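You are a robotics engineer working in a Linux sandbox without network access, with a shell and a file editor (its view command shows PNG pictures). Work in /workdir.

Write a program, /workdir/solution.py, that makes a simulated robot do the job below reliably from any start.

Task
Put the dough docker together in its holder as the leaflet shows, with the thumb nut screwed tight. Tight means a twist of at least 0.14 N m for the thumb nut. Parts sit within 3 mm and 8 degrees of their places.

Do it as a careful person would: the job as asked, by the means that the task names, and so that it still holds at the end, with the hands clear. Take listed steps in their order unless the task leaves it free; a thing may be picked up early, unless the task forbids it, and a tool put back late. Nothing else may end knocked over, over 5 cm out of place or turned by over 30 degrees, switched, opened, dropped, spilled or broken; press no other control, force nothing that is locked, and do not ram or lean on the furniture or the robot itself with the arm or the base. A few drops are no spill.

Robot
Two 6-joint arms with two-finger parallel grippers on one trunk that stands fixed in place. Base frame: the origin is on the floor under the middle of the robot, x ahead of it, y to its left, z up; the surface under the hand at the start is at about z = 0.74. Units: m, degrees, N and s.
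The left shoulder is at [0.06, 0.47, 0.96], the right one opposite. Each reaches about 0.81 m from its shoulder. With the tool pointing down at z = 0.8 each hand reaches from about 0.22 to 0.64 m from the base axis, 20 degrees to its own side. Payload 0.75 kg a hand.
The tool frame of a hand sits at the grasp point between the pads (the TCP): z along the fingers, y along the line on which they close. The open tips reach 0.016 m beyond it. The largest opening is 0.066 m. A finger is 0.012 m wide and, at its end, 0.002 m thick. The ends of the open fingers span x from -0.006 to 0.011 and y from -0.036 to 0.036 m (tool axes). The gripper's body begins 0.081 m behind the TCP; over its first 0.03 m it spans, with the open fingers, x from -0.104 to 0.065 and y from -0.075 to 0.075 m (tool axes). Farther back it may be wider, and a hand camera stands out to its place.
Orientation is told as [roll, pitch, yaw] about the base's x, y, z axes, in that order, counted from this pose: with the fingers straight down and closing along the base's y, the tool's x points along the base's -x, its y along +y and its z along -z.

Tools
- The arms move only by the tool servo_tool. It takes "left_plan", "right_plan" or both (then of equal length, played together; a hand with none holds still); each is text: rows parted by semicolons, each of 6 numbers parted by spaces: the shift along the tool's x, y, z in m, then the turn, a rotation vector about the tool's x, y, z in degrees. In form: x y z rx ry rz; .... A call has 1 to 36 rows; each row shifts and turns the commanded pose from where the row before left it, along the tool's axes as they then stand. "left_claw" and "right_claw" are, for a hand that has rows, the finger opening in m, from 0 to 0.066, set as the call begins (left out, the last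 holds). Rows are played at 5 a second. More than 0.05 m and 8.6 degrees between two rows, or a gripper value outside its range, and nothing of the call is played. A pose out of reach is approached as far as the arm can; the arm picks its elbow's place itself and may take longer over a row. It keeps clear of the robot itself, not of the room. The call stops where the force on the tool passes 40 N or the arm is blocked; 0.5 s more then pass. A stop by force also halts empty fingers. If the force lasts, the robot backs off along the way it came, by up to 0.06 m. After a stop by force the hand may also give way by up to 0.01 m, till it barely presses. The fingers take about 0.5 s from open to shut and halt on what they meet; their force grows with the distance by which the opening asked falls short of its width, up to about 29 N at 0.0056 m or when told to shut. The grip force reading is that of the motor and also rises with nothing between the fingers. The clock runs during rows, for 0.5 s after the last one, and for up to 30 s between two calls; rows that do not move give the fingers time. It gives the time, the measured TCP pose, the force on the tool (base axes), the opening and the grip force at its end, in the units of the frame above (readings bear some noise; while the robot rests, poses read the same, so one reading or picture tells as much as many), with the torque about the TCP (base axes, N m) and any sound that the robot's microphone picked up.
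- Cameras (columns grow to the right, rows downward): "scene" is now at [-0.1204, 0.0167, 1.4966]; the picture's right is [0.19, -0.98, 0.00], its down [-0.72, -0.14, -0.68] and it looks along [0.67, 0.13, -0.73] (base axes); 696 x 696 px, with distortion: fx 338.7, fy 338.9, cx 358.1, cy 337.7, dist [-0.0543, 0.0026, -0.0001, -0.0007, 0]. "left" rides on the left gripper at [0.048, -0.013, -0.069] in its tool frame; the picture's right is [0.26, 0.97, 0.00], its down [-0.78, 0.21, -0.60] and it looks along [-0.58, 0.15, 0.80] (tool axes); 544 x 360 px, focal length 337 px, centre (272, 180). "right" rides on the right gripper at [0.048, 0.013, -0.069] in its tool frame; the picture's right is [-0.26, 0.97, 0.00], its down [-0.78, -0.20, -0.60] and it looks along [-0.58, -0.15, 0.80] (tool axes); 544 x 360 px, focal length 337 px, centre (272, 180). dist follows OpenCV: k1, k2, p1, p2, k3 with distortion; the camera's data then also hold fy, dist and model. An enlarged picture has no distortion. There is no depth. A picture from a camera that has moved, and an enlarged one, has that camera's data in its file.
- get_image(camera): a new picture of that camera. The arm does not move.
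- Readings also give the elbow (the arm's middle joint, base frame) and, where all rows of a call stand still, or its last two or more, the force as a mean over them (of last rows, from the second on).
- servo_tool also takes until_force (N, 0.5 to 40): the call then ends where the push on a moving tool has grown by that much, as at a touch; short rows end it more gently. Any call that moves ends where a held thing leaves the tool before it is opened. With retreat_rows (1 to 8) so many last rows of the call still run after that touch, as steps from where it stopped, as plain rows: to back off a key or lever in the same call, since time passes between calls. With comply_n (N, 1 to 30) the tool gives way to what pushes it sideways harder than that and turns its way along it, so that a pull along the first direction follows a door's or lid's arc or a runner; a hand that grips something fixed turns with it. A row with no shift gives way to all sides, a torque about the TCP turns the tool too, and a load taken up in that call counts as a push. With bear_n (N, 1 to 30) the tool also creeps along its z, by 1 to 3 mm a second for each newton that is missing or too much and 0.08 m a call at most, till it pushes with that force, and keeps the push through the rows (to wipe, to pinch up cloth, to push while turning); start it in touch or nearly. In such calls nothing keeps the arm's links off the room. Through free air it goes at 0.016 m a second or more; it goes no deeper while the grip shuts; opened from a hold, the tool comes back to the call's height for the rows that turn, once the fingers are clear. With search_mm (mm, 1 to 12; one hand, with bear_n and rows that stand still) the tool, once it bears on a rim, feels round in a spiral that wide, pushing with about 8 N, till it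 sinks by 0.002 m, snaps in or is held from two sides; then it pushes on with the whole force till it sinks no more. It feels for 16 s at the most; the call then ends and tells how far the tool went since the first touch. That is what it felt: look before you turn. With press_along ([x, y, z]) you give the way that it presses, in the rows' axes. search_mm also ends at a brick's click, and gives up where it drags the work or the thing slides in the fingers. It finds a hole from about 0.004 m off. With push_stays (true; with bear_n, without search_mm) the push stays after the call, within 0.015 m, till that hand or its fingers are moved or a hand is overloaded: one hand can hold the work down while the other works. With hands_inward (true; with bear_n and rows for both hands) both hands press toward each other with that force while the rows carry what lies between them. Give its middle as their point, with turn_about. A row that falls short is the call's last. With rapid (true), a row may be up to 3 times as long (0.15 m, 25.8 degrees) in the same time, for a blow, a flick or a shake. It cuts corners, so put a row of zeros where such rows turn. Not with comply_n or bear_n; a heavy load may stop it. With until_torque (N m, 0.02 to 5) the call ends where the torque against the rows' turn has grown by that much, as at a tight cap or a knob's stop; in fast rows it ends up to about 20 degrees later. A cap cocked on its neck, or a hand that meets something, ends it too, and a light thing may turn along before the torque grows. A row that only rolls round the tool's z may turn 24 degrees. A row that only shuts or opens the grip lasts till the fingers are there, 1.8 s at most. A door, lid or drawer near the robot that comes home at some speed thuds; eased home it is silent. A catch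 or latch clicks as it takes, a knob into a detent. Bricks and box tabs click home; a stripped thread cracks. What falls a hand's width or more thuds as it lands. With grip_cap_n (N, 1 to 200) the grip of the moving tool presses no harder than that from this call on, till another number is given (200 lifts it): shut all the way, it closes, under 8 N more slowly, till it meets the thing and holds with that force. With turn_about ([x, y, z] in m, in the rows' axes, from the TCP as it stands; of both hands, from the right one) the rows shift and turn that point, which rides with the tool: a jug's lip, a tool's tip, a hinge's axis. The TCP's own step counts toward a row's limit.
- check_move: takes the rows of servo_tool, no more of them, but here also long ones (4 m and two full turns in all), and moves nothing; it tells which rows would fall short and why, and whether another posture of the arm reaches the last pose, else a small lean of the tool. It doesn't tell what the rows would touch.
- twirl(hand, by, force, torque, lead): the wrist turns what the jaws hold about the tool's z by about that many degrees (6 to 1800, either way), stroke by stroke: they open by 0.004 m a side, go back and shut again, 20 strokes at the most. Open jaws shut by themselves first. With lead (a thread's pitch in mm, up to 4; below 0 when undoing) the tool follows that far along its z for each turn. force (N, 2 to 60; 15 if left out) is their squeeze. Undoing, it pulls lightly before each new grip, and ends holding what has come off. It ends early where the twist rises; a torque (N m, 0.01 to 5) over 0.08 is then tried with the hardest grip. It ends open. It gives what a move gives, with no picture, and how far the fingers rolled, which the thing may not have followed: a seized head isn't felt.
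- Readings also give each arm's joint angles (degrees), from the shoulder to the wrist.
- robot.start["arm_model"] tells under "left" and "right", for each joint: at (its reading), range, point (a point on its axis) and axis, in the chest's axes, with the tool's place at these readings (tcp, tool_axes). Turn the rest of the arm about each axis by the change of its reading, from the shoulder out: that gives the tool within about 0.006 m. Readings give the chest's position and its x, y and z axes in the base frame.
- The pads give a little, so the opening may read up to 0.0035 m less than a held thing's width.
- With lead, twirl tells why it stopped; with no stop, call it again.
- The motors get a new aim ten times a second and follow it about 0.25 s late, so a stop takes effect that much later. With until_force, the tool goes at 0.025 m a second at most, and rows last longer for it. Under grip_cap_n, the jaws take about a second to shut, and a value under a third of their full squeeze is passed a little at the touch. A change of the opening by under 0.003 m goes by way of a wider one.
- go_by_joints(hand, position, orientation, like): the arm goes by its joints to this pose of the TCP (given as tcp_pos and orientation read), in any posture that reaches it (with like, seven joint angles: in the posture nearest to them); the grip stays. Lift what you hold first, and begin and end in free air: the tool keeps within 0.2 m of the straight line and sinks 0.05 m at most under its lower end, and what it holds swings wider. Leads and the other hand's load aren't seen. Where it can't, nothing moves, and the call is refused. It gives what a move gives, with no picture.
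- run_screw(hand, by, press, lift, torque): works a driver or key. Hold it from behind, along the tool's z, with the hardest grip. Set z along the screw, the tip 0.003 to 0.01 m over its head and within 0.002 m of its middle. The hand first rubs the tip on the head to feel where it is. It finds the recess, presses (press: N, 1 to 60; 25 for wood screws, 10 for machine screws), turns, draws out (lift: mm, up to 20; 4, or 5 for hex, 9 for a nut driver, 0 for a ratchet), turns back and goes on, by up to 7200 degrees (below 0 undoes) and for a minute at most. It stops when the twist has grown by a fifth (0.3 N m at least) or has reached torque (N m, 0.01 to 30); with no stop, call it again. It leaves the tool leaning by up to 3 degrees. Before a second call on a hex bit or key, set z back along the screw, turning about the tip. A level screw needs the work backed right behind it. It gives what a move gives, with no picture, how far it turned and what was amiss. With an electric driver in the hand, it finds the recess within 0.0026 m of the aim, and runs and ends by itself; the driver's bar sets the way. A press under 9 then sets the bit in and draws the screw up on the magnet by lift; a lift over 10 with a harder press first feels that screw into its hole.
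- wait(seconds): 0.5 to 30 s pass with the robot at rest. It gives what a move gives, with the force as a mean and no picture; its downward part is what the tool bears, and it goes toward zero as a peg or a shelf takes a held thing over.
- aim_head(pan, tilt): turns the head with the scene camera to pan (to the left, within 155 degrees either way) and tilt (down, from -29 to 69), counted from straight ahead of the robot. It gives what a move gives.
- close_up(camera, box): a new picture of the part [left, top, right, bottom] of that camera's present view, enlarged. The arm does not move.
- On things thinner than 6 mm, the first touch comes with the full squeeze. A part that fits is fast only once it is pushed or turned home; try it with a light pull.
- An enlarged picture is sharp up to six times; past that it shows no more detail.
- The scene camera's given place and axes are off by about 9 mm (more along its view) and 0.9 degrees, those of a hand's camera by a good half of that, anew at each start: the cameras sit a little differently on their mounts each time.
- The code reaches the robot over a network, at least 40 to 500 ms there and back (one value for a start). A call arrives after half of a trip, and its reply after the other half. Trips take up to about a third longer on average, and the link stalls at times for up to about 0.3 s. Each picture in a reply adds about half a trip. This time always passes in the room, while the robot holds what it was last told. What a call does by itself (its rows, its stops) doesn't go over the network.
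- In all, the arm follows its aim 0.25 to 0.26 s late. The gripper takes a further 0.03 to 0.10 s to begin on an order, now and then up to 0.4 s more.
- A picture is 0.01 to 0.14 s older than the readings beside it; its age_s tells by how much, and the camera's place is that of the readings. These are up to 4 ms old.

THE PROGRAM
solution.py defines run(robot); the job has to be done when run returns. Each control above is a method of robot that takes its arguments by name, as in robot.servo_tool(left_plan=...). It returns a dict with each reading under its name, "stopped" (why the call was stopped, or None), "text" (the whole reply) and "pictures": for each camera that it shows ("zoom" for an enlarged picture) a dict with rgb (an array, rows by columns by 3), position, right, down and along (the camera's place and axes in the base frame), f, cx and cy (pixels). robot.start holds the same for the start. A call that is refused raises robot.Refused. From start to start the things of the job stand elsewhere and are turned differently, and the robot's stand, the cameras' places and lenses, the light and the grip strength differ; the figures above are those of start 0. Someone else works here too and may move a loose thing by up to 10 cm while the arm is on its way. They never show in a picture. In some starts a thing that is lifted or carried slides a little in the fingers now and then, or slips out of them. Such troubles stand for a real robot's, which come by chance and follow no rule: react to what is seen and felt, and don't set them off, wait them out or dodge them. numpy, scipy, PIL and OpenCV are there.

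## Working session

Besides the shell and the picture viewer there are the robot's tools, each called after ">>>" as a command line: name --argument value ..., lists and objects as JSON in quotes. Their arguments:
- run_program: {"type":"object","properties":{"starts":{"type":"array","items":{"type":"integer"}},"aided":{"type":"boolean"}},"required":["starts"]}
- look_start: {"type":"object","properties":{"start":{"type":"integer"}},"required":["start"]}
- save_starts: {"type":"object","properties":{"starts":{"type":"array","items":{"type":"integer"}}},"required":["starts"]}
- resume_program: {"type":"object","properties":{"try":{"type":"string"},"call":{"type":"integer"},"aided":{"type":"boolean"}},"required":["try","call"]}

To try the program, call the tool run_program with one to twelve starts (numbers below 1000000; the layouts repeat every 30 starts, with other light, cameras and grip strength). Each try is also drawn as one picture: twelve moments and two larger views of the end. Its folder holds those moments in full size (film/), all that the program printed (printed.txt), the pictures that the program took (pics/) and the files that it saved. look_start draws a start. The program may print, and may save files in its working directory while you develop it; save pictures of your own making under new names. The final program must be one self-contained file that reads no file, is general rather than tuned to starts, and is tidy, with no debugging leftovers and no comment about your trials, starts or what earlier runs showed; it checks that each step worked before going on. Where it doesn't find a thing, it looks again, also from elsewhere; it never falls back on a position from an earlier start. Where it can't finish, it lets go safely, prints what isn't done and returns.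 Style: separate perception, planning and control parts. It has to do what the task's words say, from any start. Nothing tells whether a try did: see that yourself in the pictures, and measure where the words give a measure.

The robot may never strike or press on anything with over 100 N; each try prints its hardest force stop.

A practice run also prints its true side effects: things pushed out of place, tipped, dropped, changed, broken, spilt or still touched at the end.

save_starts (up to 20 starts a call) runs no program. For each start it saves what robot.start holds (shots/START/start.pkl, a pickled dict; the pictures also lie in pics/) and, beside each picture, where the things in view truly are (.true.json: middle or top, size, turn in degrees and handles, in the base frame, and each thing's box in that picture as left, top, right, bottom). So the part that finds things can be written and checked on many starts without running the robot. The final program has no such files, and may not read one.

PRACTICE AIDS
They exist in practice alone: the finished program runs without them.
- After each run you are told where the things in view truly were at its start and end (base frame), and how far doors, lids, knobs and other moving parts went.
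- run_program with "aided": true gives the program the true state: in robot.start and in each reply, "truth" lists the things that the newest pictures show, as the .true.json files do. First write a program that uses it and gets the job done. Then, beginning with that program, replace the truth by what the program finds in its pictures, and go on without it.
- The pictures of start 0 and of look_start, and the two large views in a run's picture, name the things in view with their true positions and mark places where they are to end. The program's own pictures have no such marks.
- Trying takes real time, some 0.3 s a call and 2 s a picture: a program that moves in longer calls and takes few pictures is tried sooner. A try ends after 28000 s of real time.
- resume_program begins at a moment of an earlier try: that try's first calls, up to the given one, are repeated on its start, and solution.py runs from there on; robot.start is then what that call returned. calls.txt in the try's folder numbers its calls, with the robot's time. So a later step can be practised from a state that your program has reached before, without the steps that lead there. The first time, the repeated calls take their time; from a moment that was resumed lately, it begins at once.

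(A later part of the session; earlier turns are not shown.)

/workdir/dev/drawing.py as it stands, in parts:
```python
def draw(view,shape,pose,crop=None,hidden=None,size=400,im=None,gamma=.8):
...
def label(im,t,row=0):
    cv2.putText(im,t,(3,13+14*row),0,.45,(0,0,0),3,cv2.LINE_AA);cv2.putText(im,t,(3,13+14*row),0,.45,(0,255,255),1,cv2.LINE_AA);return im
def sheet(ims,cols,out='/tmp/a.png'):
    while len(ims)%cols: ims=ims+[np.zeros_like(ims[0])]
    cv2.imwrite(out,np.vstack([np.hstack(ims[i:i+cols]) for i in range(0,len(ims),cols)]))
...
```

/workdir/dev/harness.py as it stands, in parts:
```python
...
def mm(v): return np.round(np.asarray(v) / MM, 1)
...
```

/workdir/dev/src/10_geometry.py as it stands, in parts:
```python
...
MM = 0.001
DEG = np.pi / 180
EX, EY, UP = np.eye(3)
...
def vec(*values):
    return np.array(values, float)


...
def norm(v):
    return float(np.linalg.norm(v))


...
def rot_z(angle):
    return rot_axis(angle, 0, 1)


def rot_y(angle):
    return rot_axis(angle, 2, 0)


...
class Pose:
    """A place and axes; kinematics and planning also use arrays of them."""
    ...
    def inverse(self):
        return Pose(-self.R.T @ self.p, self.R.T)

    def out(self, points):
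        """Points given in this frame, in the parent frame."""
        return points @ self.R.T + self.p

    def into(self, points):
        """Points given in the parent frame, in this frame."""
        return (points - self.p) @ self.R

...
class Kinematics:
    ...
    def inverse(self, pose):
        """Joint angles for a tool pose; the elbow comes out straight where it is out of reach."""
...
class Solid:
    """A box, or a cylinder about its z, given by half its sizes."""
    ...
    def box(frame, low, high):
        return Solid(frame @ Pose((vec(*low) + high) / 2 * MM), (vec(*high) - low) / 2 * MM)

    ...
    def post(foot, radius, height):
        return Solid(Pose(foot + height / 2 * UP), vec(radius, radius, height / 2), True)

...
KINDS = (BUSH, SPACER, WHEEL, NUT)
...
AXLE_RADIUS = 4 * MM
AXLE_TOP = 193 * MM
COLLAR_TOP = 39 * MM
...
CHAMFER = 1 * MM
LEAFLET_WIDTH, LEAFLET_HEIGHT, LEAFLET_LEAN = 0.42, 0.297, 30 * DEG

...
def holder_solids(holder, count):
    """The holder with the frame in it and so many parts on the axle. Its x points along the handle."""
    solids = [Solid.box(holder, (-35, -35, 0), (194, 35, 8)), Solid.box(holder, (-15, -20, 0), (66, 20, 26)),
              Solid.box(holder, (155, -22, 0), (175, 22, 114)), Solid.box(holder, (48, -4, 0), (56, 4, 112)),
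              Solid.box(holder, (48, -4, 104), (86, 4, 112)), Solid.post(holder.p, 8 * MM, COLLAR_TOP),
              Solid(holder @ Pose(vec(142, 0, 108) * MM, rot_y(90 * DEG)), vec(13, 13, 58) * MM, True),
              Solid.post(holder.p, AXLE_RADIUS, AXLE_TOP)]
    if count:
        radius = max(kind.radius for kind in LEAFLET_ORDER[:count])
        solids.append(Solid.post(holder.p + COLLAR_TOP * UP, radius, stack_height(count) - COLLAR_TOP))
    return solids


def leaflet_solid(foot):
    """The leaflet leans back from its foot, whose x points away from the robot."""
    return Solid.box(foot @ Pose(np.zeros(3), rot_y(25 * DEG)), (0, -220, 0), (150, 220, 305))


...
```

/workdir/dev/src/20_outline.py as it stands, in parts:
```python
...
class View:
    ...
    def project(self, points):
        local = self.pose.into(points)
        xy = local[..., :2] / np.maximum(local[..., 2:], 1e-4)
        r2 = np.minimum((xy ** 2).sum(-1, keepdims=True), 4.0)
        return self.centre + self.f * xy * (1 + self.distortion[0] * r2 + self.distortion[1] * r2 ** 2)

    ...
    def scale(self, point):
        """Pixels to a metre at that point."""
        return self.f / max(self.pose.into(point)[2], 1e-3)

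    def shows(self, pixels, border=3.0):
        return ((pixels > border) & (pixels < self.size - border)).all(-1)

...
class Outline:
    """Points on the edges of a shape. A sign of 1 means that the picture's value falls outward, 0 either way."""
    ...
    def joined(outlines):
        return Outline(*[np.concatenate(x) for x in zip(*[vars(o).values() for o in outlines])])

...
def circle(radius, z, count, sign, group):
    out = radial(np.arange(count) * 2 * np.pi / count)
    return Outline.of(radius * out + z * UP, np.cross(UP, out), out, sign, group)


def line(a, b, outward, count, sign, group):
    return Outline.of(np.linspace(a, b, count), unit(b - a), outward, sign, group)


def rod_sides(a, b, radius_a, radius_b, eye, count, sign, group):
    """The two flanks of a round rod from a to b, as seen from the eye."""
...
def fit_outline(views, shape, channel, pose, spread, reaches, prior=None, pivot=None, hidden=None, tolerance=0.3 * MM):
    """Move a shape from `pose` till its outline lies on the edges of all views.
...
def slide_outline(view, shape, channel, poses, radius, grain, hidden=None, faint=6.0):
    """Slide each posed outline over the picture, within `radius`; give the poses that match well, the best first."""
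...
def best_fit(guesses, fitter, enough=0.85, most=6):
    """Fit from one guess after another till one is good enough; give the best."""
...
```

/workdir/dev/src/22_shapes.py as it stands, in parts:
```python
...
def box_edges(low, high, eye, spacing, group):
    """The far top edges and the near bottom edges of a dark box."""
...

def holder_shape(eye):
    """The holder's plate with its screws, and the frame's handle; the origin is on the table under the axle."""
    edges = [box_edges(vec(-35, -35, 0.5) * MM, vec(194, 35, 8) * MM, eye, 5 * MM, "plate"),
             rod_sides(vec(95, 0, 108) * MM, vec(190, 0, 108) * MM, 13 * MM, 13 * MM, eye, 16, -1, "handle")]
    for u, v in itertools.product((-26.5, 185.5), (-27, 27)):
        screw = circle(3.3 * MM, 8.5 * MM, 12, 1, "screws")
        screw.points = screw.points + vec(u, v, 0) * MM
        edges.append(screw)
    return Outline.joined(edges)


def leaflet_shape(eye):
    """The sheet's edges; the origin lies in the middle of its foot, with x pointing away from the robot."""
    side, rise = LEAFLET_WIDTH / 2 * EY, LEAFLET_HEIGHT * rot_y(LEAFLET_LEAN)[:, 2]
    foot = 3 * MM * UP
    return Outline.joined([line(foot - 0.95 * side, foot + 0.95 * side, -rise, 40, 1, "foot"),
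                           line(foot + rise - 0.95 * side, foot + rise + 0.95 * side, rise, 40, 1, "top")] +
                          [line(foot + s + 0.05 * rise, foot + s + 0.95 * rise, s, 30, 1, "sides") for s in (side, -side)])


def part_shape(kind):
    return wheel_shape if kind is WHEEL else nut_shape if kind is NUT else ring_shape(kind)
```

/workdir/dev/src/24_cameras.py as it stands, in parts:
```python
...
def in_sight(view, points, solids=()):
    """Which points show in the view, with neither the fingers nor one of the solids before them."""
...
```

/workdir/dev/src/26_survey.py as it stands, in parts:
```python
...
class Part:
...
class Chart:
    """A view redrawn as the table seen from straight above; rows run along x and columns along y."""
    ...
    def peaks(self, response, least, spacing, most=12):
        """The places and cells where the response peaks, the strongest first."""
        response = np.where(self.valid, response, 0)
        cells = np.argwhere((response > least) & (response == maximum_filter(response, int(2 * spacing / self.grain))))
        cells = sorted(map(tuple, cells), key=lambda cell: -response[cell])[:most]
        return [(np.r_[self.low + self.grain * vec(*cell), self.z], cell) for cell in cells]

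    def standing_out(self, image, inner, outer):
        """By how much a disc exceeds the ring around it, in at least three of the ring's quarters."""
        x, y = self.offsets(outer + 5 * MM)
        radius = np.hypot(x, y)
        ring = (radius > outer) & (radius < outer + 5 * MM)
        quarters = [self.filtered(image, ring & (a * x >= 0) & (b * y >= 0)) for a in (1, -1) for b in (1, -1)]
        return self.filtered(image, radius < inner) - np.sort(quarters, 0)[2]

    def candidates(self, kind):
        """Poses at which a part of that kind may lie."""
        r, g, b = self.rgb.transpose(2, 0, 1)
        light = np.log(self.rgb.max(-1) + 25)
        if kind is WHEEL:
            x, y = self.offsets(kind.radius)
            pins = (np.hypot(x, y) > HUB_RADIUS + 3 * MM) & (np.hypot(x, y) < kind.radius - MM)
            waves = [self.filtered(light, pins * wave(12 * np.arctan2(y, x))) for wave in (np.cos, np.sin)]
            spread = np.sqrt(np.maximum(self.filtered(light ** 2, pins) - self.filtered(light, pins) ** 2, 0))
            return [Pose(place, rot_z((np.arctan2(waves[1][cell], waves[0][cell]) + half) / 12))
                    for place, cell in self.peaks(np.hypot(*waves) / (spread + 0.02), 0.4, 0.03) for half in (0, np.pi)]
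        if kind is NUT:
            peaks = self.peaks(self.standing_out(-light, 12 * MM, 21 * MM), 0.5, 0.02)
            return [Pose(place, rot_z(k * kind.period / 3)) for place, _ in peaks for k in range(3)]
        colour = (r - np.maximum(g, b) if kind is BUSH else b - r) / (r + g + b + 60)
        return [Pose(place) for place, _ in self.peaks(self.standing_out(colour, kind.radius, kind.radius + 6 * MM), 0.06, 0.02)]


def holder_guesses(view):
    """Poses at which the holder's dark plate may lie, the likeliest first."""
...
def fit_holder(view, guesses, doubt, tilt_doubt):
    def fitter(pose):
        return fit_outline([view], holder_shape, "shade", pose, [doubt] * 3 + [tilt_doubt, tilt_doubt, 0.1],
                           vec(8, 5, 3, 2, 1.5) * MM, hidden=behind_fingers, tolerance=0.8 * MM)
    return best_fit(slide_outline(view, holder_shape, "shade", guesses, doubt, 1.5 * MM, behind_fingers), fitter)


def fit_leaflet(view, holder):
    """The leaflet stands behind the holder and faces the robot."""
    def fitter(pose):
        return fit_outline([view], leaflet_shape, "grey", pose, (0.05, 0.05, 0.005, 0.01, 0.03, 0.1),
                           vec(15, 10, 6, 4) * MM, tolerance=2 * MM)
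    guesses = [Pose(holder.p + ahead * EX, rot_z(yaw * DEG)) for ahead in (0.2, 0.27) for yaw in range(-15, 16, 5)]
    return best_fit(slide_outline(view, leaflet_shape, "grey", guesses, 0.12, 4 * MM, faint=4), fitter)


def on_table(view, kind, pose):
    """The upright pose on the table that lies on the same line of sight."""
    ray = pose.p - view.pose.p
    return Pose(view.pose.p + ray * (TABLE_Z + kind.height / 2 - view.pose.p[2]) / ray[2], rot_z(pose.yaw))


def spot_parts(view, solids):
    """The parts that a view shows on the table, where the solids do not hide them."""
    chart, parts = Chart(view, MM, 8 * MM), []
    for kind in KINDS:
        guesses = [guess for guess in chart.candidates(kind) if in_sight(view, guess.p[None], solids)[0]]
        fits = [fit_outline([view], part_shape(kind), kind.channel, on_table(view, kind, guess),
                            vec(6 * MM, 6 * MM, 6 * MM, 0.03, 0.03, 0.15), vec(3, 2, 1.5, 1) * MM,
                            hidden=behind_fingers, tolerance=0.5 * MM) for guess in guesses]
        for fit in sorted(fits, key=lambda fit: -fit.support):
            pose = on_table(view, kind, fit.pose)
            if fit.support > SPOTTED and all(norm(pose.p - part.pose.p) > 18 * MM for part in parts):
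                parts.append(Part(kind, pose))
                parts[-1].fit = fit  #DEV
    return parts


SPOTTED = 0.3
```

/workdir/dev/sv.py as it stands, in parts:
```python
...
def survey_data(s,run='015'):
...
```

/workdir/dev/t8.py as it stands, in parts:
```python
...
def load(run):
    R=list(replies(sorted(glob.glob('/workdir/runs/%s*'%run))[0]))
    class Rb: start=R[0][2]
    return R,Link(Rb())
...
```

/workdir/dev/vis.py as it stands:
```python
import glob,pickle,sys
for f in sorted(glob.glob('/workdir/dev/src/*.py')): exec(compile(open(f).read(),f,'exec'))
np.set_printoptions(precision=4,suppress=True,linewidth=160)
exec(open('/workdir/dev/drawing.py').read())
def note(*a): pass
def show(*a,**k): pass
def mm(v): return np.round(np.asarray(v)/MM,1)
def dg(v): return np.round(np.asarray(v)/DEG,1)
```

```bash
cd /workdir; python3 - <<'E'
p='dev/src/22_shapes.py';s=open(p).read()
a=s.index('def holder_shape');b=s.index('def leaflet_shape')
s=s[:a]+'''def holder_shape(eye):
    """The holder's plate with its screws, and the frame in it; the origin is on the table under the axle."""
    edges = [box_edges(vec(-35, -35, 0.5) * MM, vec(196, 35, 10) * MM, eye, 5 * MM, "plate"),
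             rod_sides(vec(95, 0, 111) * MM, vec(152, 0, 111) * MM, 12.5 * MM, 12.5 * MM, eye, 16, -1, "handle"),
             rod_sides(vec(0, 0, 120) * MM, vec(0, 0, 180) * MM, AXLE_RADIUS, AXLE_RADIUS, eye, 10, 0, "axle")]
    for u, v in itertools.product((-24.5, 187.5), (-27, 27)):
        screw = circle(3.3 * MM, 12.5 * MM, 10, 1, "screws")
        screw.points = screw.points + vec(u, v, 0) * MM
        edges.append(screw)
    return Outline.joined(edges)


'''+s[b:]
open(p,'w').write(s)
p='dev/src/10_geometry.py';s=open(p).read()
s=s.replace("0.42, 0.297, 30 * DEG","0.42, 0.297, 31 * DEG")
a=s.index('    solids = [Solid.box(holder, (-35');b=s.index('    if count:')
s=s[:a]+'''    solids = [Solid.box(holder, (-35, -35, 0), (196, 35, 11)), Solid.box(holder, (-15, -20, 0), (66, 20, 28)),
              Solid.box(holder, (155, -22, 0), (176, 22, 117)), Solid.box(holder, (48, -4, 0), (56, 4, 115)),
              Solid.box(holder, (48, -4, 107), (86, 4, 115)), Solid.post(holder.p, 8 * MM, COLLAR_TOP),
              Solid(holder @ Pose(vec(142, 0, 111) * MM, rot_y(90 * DEG)), vec(13, 13, 59) * MM, True),
              Solid.post(holder.p, AXLE_RADIUS, AXLE_TOP)]
'''+s[b:]
s=s.replace('''    return Solid.box(foot @ Pose(np.zeros(3), rot_y(25 * DEG)), (0, -220, 0), (150, 220, 305))''','''    return Solid.box(foot @ Pose(np.zeros(3), rot_y(LEAFLET_LEAN)), (-5, -215, 0), (150, 215, 305))''')
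open(p,'w').write(s)
p='dev/src/26_survey.py';s=open(p).read()
s=s.replace('''    guesses = [Pose(holder.p + ahead * EX, rot_z(yaw * DEG)) for ahead in (0.2, 0.27) for yaw in range(-15, 16, 5)]
    return best_fit(slide_outline(view, leaflet_shape, "grey", guesses, 0.12, 4 * MM, faint=4), fitter)''','''    guesses = [Pose(holder.p + vec(0.22, aside, 0), rot_z(yaw * DEG)) for aside in (-0.15, 0, 0.15) for yaw in range(-15, 16, 5)]
    return best_fit(slide_outline(view, leaflet_shape, "grey", guesses, 0.1, 4 * MM, faint=4), fitter, 0.92)''')
a=s.index('def spot_parts')
s=s[:a]+'''def spot_parts(view, solids):
    """The parts that a view shows on the table, where the solids do not hide them."""
    chart, parts = Chart(view, MM, 8 * MM), []
    for kind in KINDS:
        shape = part_shape(kind)

        def fitter(pose):
            return fit_outline([view], shape, kind.channel, pose, vec(6 * MM, 6 * MM, 8 * MM, 0.04, 0.04, 0.15),
                               vec(2, 1.5, 1, 1) * MM, hidden=behind_fingers, tolerance=0.5 * MM)

        for guesses in chart.candidates(kind):
            if not in_sight(view, guesses[0].p[None], solids)[0]:
                continue
            guesses = [on_table(view, kind, guess) for guess in guesses]
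            fit = best_fit(slide_outline(view, shape, kind.channel, guesses, 8 * MM, 0.7 * MM, behind_fingers), fitter, 0.8, 3)
            if fit.support > SPOTTED:
                pose = on_table(view, kind, fit.pose)
                if all(norm(pose.p - part.pose.p) > 18 * MM for part in parts):
                    parts.append(Part(kind, pose))
                    parts[-1].fit = fit  #DEV
    return parts


SPOTTED = 0.3
'''
s=s.replace('''            return [Pose(place, rot_z((np.arctan2(waves[1][cell], waves[0][cell]) + half) / 12))
                    for place, cell in self.peaks(np.hypot(*waves) / (spread + 0.02), 0.4, 0.03) for half in (0, np.pi)]''','''            return [[Pose(place, rot_z((np.arctan2(waves[1][cell], waves[0][cell]) + half) / 12)) for half in (0, np.pi)]
                    for place, cell in self.peaks(np.hypot(*waves) / (spread + 0.02), 0.4, 0.03)]''')
s=s.replace("return [Pose(place, rot_z(k * kind.period / 3)) for place, _ in peaks for k in range(3)]","return [[Pose(place, rot_z(k * kind.period / 5)) for k in range(5)] for place, _ in peaks]")
s=s.replace("return [Pose(place) for place, _ in self.peaks(self.standing_out(colour","return [[Pose(place)] for place, _ in self.peaks(self.standing_out(colour")
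s=s.replace('"""Poses at which a part of that kind may lie."""','"""For each place at which a part of that kind may lie, some poses that it may have."""')
open(p,'w').write(s)
E
cat > dev/t13.py <<'E'
exec(open('/workdir/dev/sv.py').read())
import time
ims=[];stats={};errs={}
for s in range(10):
    d=survey_data(s);found=set();H=d['holder']
    w=d['wholes'][1];f=fit_holder(w,holder_guesses(w),.012,.015)
    v=max(d['tiles'],key=lambda v:v.shows(v.project(f.pose.out(holder_shape(f.pose.into(v.pose.p)).points))).mean())
    g=fit_holder(v,[f.pose],.012,.012);C=Pose(H.p,rot_z(g.pose.yaw))@g.pose.inverse()
    if os.environ.get('SHIFT'): C=Pose(H.p-g.pose.p)
    for v in d['tiles']+[w]: v.pose=C@v.pose
    L=fit_leaflet(w,H);solids=holder_solids(H,0)+[leaflet_solid(L.pose)];print(s,'holder',round(g.support,2),'leaflet',mm(L.pose.p-H.p),round(L.support,2))
    for v in d['hand']:
        h=fit_holder(v,[Pose(H.p+k*UP,H.R@rot_z(a*DEG)) for k in(-.015,0,.015) for a in(-5,0,5)],.05,.06);v.ok=h.support>.6;print('   hand',round(h.support,2),h.groups)
        if v.ok: C=H@h.pose.inverse();v.pose=C@v.pose;v.tool=C@v.tool
    for cam,views in(('scene',d['tiles']),('hand',d['hand'])):
      for v in views:
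        t=time.time();P=spot_parts(v,solids);dt=time.time()-t
        for p in P:
            i=min((i for i,x in enumerate(d['parts']) if x[0] is p.kind),key=lambda i:norm(p.pose.p-d['parts'][i][1]));e=norm(p.pose.p-d['parts'][i][1])
            ok=e<.02 if cam=='scene' or v.ok else e<.04
            stats.setdefault((cam,p.kind.name,ok),[]).append(round(p.fit.support,2))
            if ok: errs.setdefault((cam,cam=='scene' or v.ok),[]).append(e)
            if ok and p.fit.support>.55: found.add(i)
            if (not ok and p.fit.support>.4) or (ok and p.fit.support<.55):
                try: ims.append(label(label(draw(v,part_shape(p.kind),p.fit.pose,size=130,crop=(v.project(p.pose.p),.08*v.scale(p.pose.p))),f'{s} {ok} {p.fit.support:.2f}'),p.kind.name[-6:],1))
                except Exception as x: print(x)
    print(s,'missing',[(d['parts'][i][0].name,mm(d['parts'][i][1]-d['holder'].p)[:2],d['parts'][i][1][0]) for i in range(14) if i not in found],round(dt,2))
for k in sorted(stats): x=np.sort(stats[k]);print(k,len(x),x[:10] if k[2] else x[-10:],np.median(x))
for k in errs: print(k,mm(np.percentile(errs[k],[50,90,100])))
sheet(ims[:96],12)
E
python3 dev/t13.py | cut -c1-200; SHIFT=1 python3 dev/t13.py | tail -3
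```

```text
Traceback (most recent call last):
  File "/workdir/dev/t13.py", line 9, in <module>
    if os.environ.get('SHIFT'): C=Pose(H.p-g.pose.p)
       ^^
NameError: name 'os' is not defined. Did you mean: 's'? Or did you forget to import 'os'?
Traceback (most recent call last):
  File "/workdir/dev/t13.py", line 9, in <module>
    if os.environ.get('SHIFT'): C=Pose(H.p-g.pose.p)
       ^^
NameError: name 'os' is not defined. Did you mean: 's'? Or did you forget to import 'os'?
```

View /tmp/a.png

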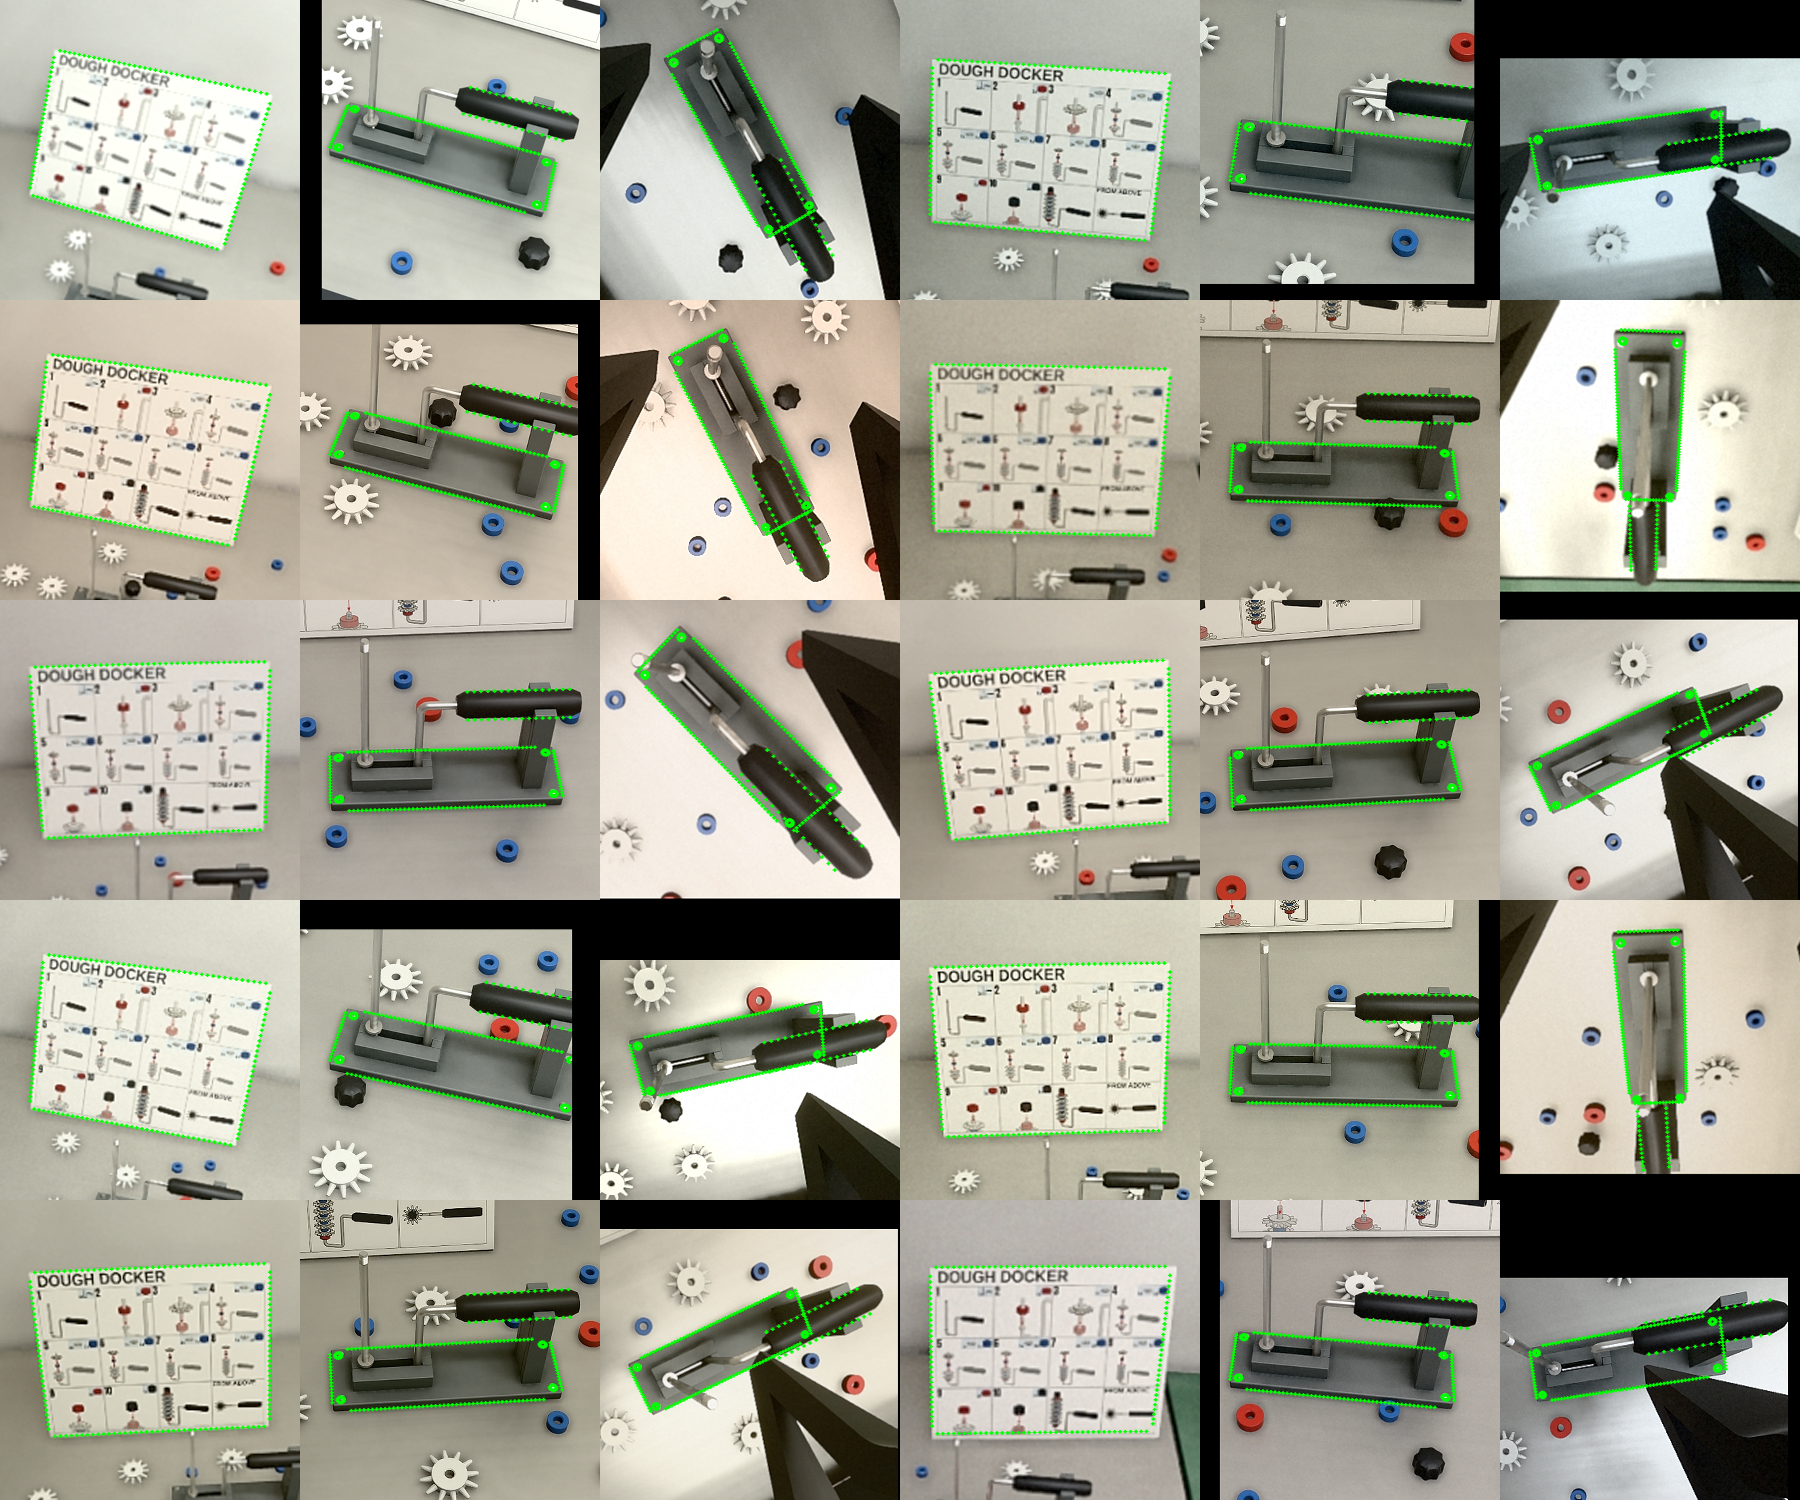

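```bash
cd /workdir; sed -i '1s/.*/import glob,pickle,sys,os/' dev/vis.py; (SHIFT=1 python3 dev/t13.py | tail -3) ; python3 dev/t13.py | grep -v "^   hand" | cut -c1-200
```

```text
('scene', True) [ 1.7  4.2 10.3]
('hand', True) [ 1.5  5.5 12.7]
('hand', False) [16.6 20.8 21.9]
0 holder 0.94 leaflet [211.5 -12.8  13.3] 1.0
0 missing [('pin wheel', array([-178.,   51.]), np.float64(0.222)), ('pin wheel', array([-167.,  139.]), np.float64(0.233))] 1.18
1 holder 0.96 leaflet [200.3  49.2  11.6] 0.99
1 missing [('pin wheel', array([ 81., -88.]), np.float64(0.481))] 1.59
2 holder 0.95 leaflet [216.1 -14.9  10.6] 1.0
2 missing [] 1.51
3 holder 0.91 leaflet [193.2 -52.5   9.6] 1.0
3 missing [] 2.18
4 holder 0.84 leaflet [210.7 -42.6  10.9] 0.95
4 missing [('wheel spacer', array([  86., -222.]), np.float64(0.586))] 2.59
5 holder 0.92 leaflet [184.6  15.3   9.8] 1.0
5 missing [('pin wheel', array([-189., -146.]), np.float64(0.211)), ('pin wheel', array([-173.,  137.]), np.float64(0.227)), ('pin wheel', array([  90., -132.]), np.float64(0.49))] 1.71
6 holder 0.91 leaflet [205.7  11.3  12.9] 0.98
6 missing [] 1.64
7 holder 0.93 leaflet [203.8  -5.1  10.4] 0.97
7 missing [('pin wheel', array([  73., -156.]), np.float64(0.523))] 1.58
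8 holder 0.92 leaflet [192.7  49.8  -6.3] 0.86
8 missing [] 1.31
9 holder 0.93 leaflet [ 197.5 -148.2   12.3] 1.0
9 missing [] 1.19
('hand', 'end bush', True) 20 [0.67 0.69 0.7  0.71 0.71 0.71 0.72 0.72 0.72 0.73] 0.74
('hand', 'pin wheel', True) 30 [0.72 0.75 0.77 0.82 0.83 0.86 0.86 0.86 0.89 0.89] 0.935
('hand', 'thumb nut', False) 3 [0.33 0.34 0.43] 0.34
('hand', 'thumb nut', True) 11 [0.72 0.84 0.87 1.   1.   1.   1.   1.   1.   1.  ] 1.0
('hand', 'wheel spacer', False) 1 [0.35] 0.35
('hand', 'wheel spacer', True) 53 [0.45 0.46 0.53 0.59 0.6  0.6  0.62 0.62 0.63 0.63] 0.71
('scene', 'end bush', False) 7 [0.31 0.32 0.32 0.32 0.32 0.33 0.33] 0.32
('scene', 'end bush', True) 43 [0.49 0.49 0.8  0.8  0.8  0.81 0.85 0.86 0.87 0.88] 0.93
('scene', 'pin wheel', True) 114 [0.8  0.87 0.87 0.88 0.88 0.88 0.89 0.89 0.89 0.9 ] 0.95
('scene', 'thumb nut', False) 1 [0.3] 0.3
('scene', 'thumb nut', True) 22 [0.76 0.76 0.79 0.79 0.96 0.98 0.98 1.   1.   1.  ] 1.0
('scene', 'wheel spacer', False) 8 [0.3  0.3  0.32 0.32 0.32 0.32 0.32 0.34] 0.32
('scene', 'wheel spacer', True) 105 [0.33 0.33 0.54 0.56 0.56 0.56 0.7  0.72 0.83 0.83] 0.94
('scene', True) [1.7 3.2 5.7]
('hand', True) [ 1.5  5.5 12.7]
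('hand', False) [16.6 20.8 21.9]
```

```bash
cd /workdir
cat > /tmp/v3.py <<'E'
exec(open('/workdir/dev/sv.py').read())
import json
D={}
def add(T,ax):
    for t in T:
        if 'size' in t and 'centre' in t: D.setdefault(t['name'],[]).append((*(vec(*t['centre'])-ax),*t['size'],t['yaw']))
for s in range(20):
    T=json.load(open(f'shots/{s}/pics/000_scene.true.json'))['things'];F=[t for t in T if t['name']=='docker frame'][0]['centre'];ax=vec(F[0],F[1]+.096,.74);add(T,ax)
    if s<10: add(survey_data(s)['truth'].values(),ax)
for k,v in D.items():
    v=np.array(v);print(k,len(v),'min',v[:,:3].min(0).round(3),'max',v[:,:3].max(0).round(3),'size',v[:,3:6].max(0).round(3))
ims=[]
for s in (0,4,6,9):
    d=survey_data(s);w=d['wholes'][0];Chart.LOW,Chart.HIGH=vec(.15,-1),vec(1.0,1);c=Chart(w,3*MM,0);im=c.rgb.astype(np.uint8)[...,::-1].copy()
    H=d['holder'].p
    for dy in(-.45,-.36,.36,.45): cv2.line(im,(int((H[1]+dy-c.low[1])/c.grain),0),(int((H[1]+dy-c.low[1])/c.grain),999),(0,0,255))
    for dx in(0,.1): cv2.line(im,(0,int((H[0]+dx-c.low[0])/c.grain)),(999,int((H[0]+dx-c.low[0])/c.grain)),(255,0,0))
    ims.append(cv2.resize(im[::-1,::-1],(680,300)))
sheet(ims,2)
E
python3 /tmp/v3.py
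```

```text
end bush 60 min [-0.216 -0.364  0.005] max [0.199 0.04  0.005] size [0.028 0.027 0.011]
pin wheel 180 min [-0.189 -0.238  0.006] max [0.268 0.305 0.006] size [0.056 0.056 0.012]
wheel spacer 143 min [-0.198 -0.349  0.005] max [0.215 0.301 0.005] size [0.021 0.02  0.01 ]
thumb nut 30 min [-0.207 -0.348  0.01 ] max [0.133 0.009 0.01 ] size [0.03  0.029 0.02 ]
docker frame 30 min [ 0.    -0.096  0.102] max [ 0.    -0.096  0.102] size [0.208 0.026 0.181]
flower batter mould 17 min [-0.025 -0.46   0.019] max [-0.025 -0.46   0.019] size [0.055 0.053 0.038]
tomato dip 13 min [-0.06   0.385  0.015] max [-0.06   0.385  0.015] size [0.049 0.049 0.03 ]
herb dip 7 min [0.03  0.385 0.015] max [0.03  0.385 0.015] size [0.049 0.049 0.03 ]
rosette board 7 min [ 0.    -0.75   0.014] max [ 0.    -0.75   0.014] size [0.2   0.2   0.029]
heart batter mould 9 min [-0.113 -0.55   0.019] max [-0.113 -0.55   0.019] size [0.057 0.053 0.038]
pizza box 7 min [-0.044  0.59   0.001] max [-0.044  0.59   0.001] size [0.193 0.153 0.003]
clover batter mould 2 min [ 0.06  -0.55   0.019] max [ 0.06  -0.55   0.019] size [0.058 0.058 0.038]
dough docker leaflet 3 min [ 0.302 -0.03   0.133] max [0.312 0.015 0.133] size [0.42  0.193 0.265]
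```

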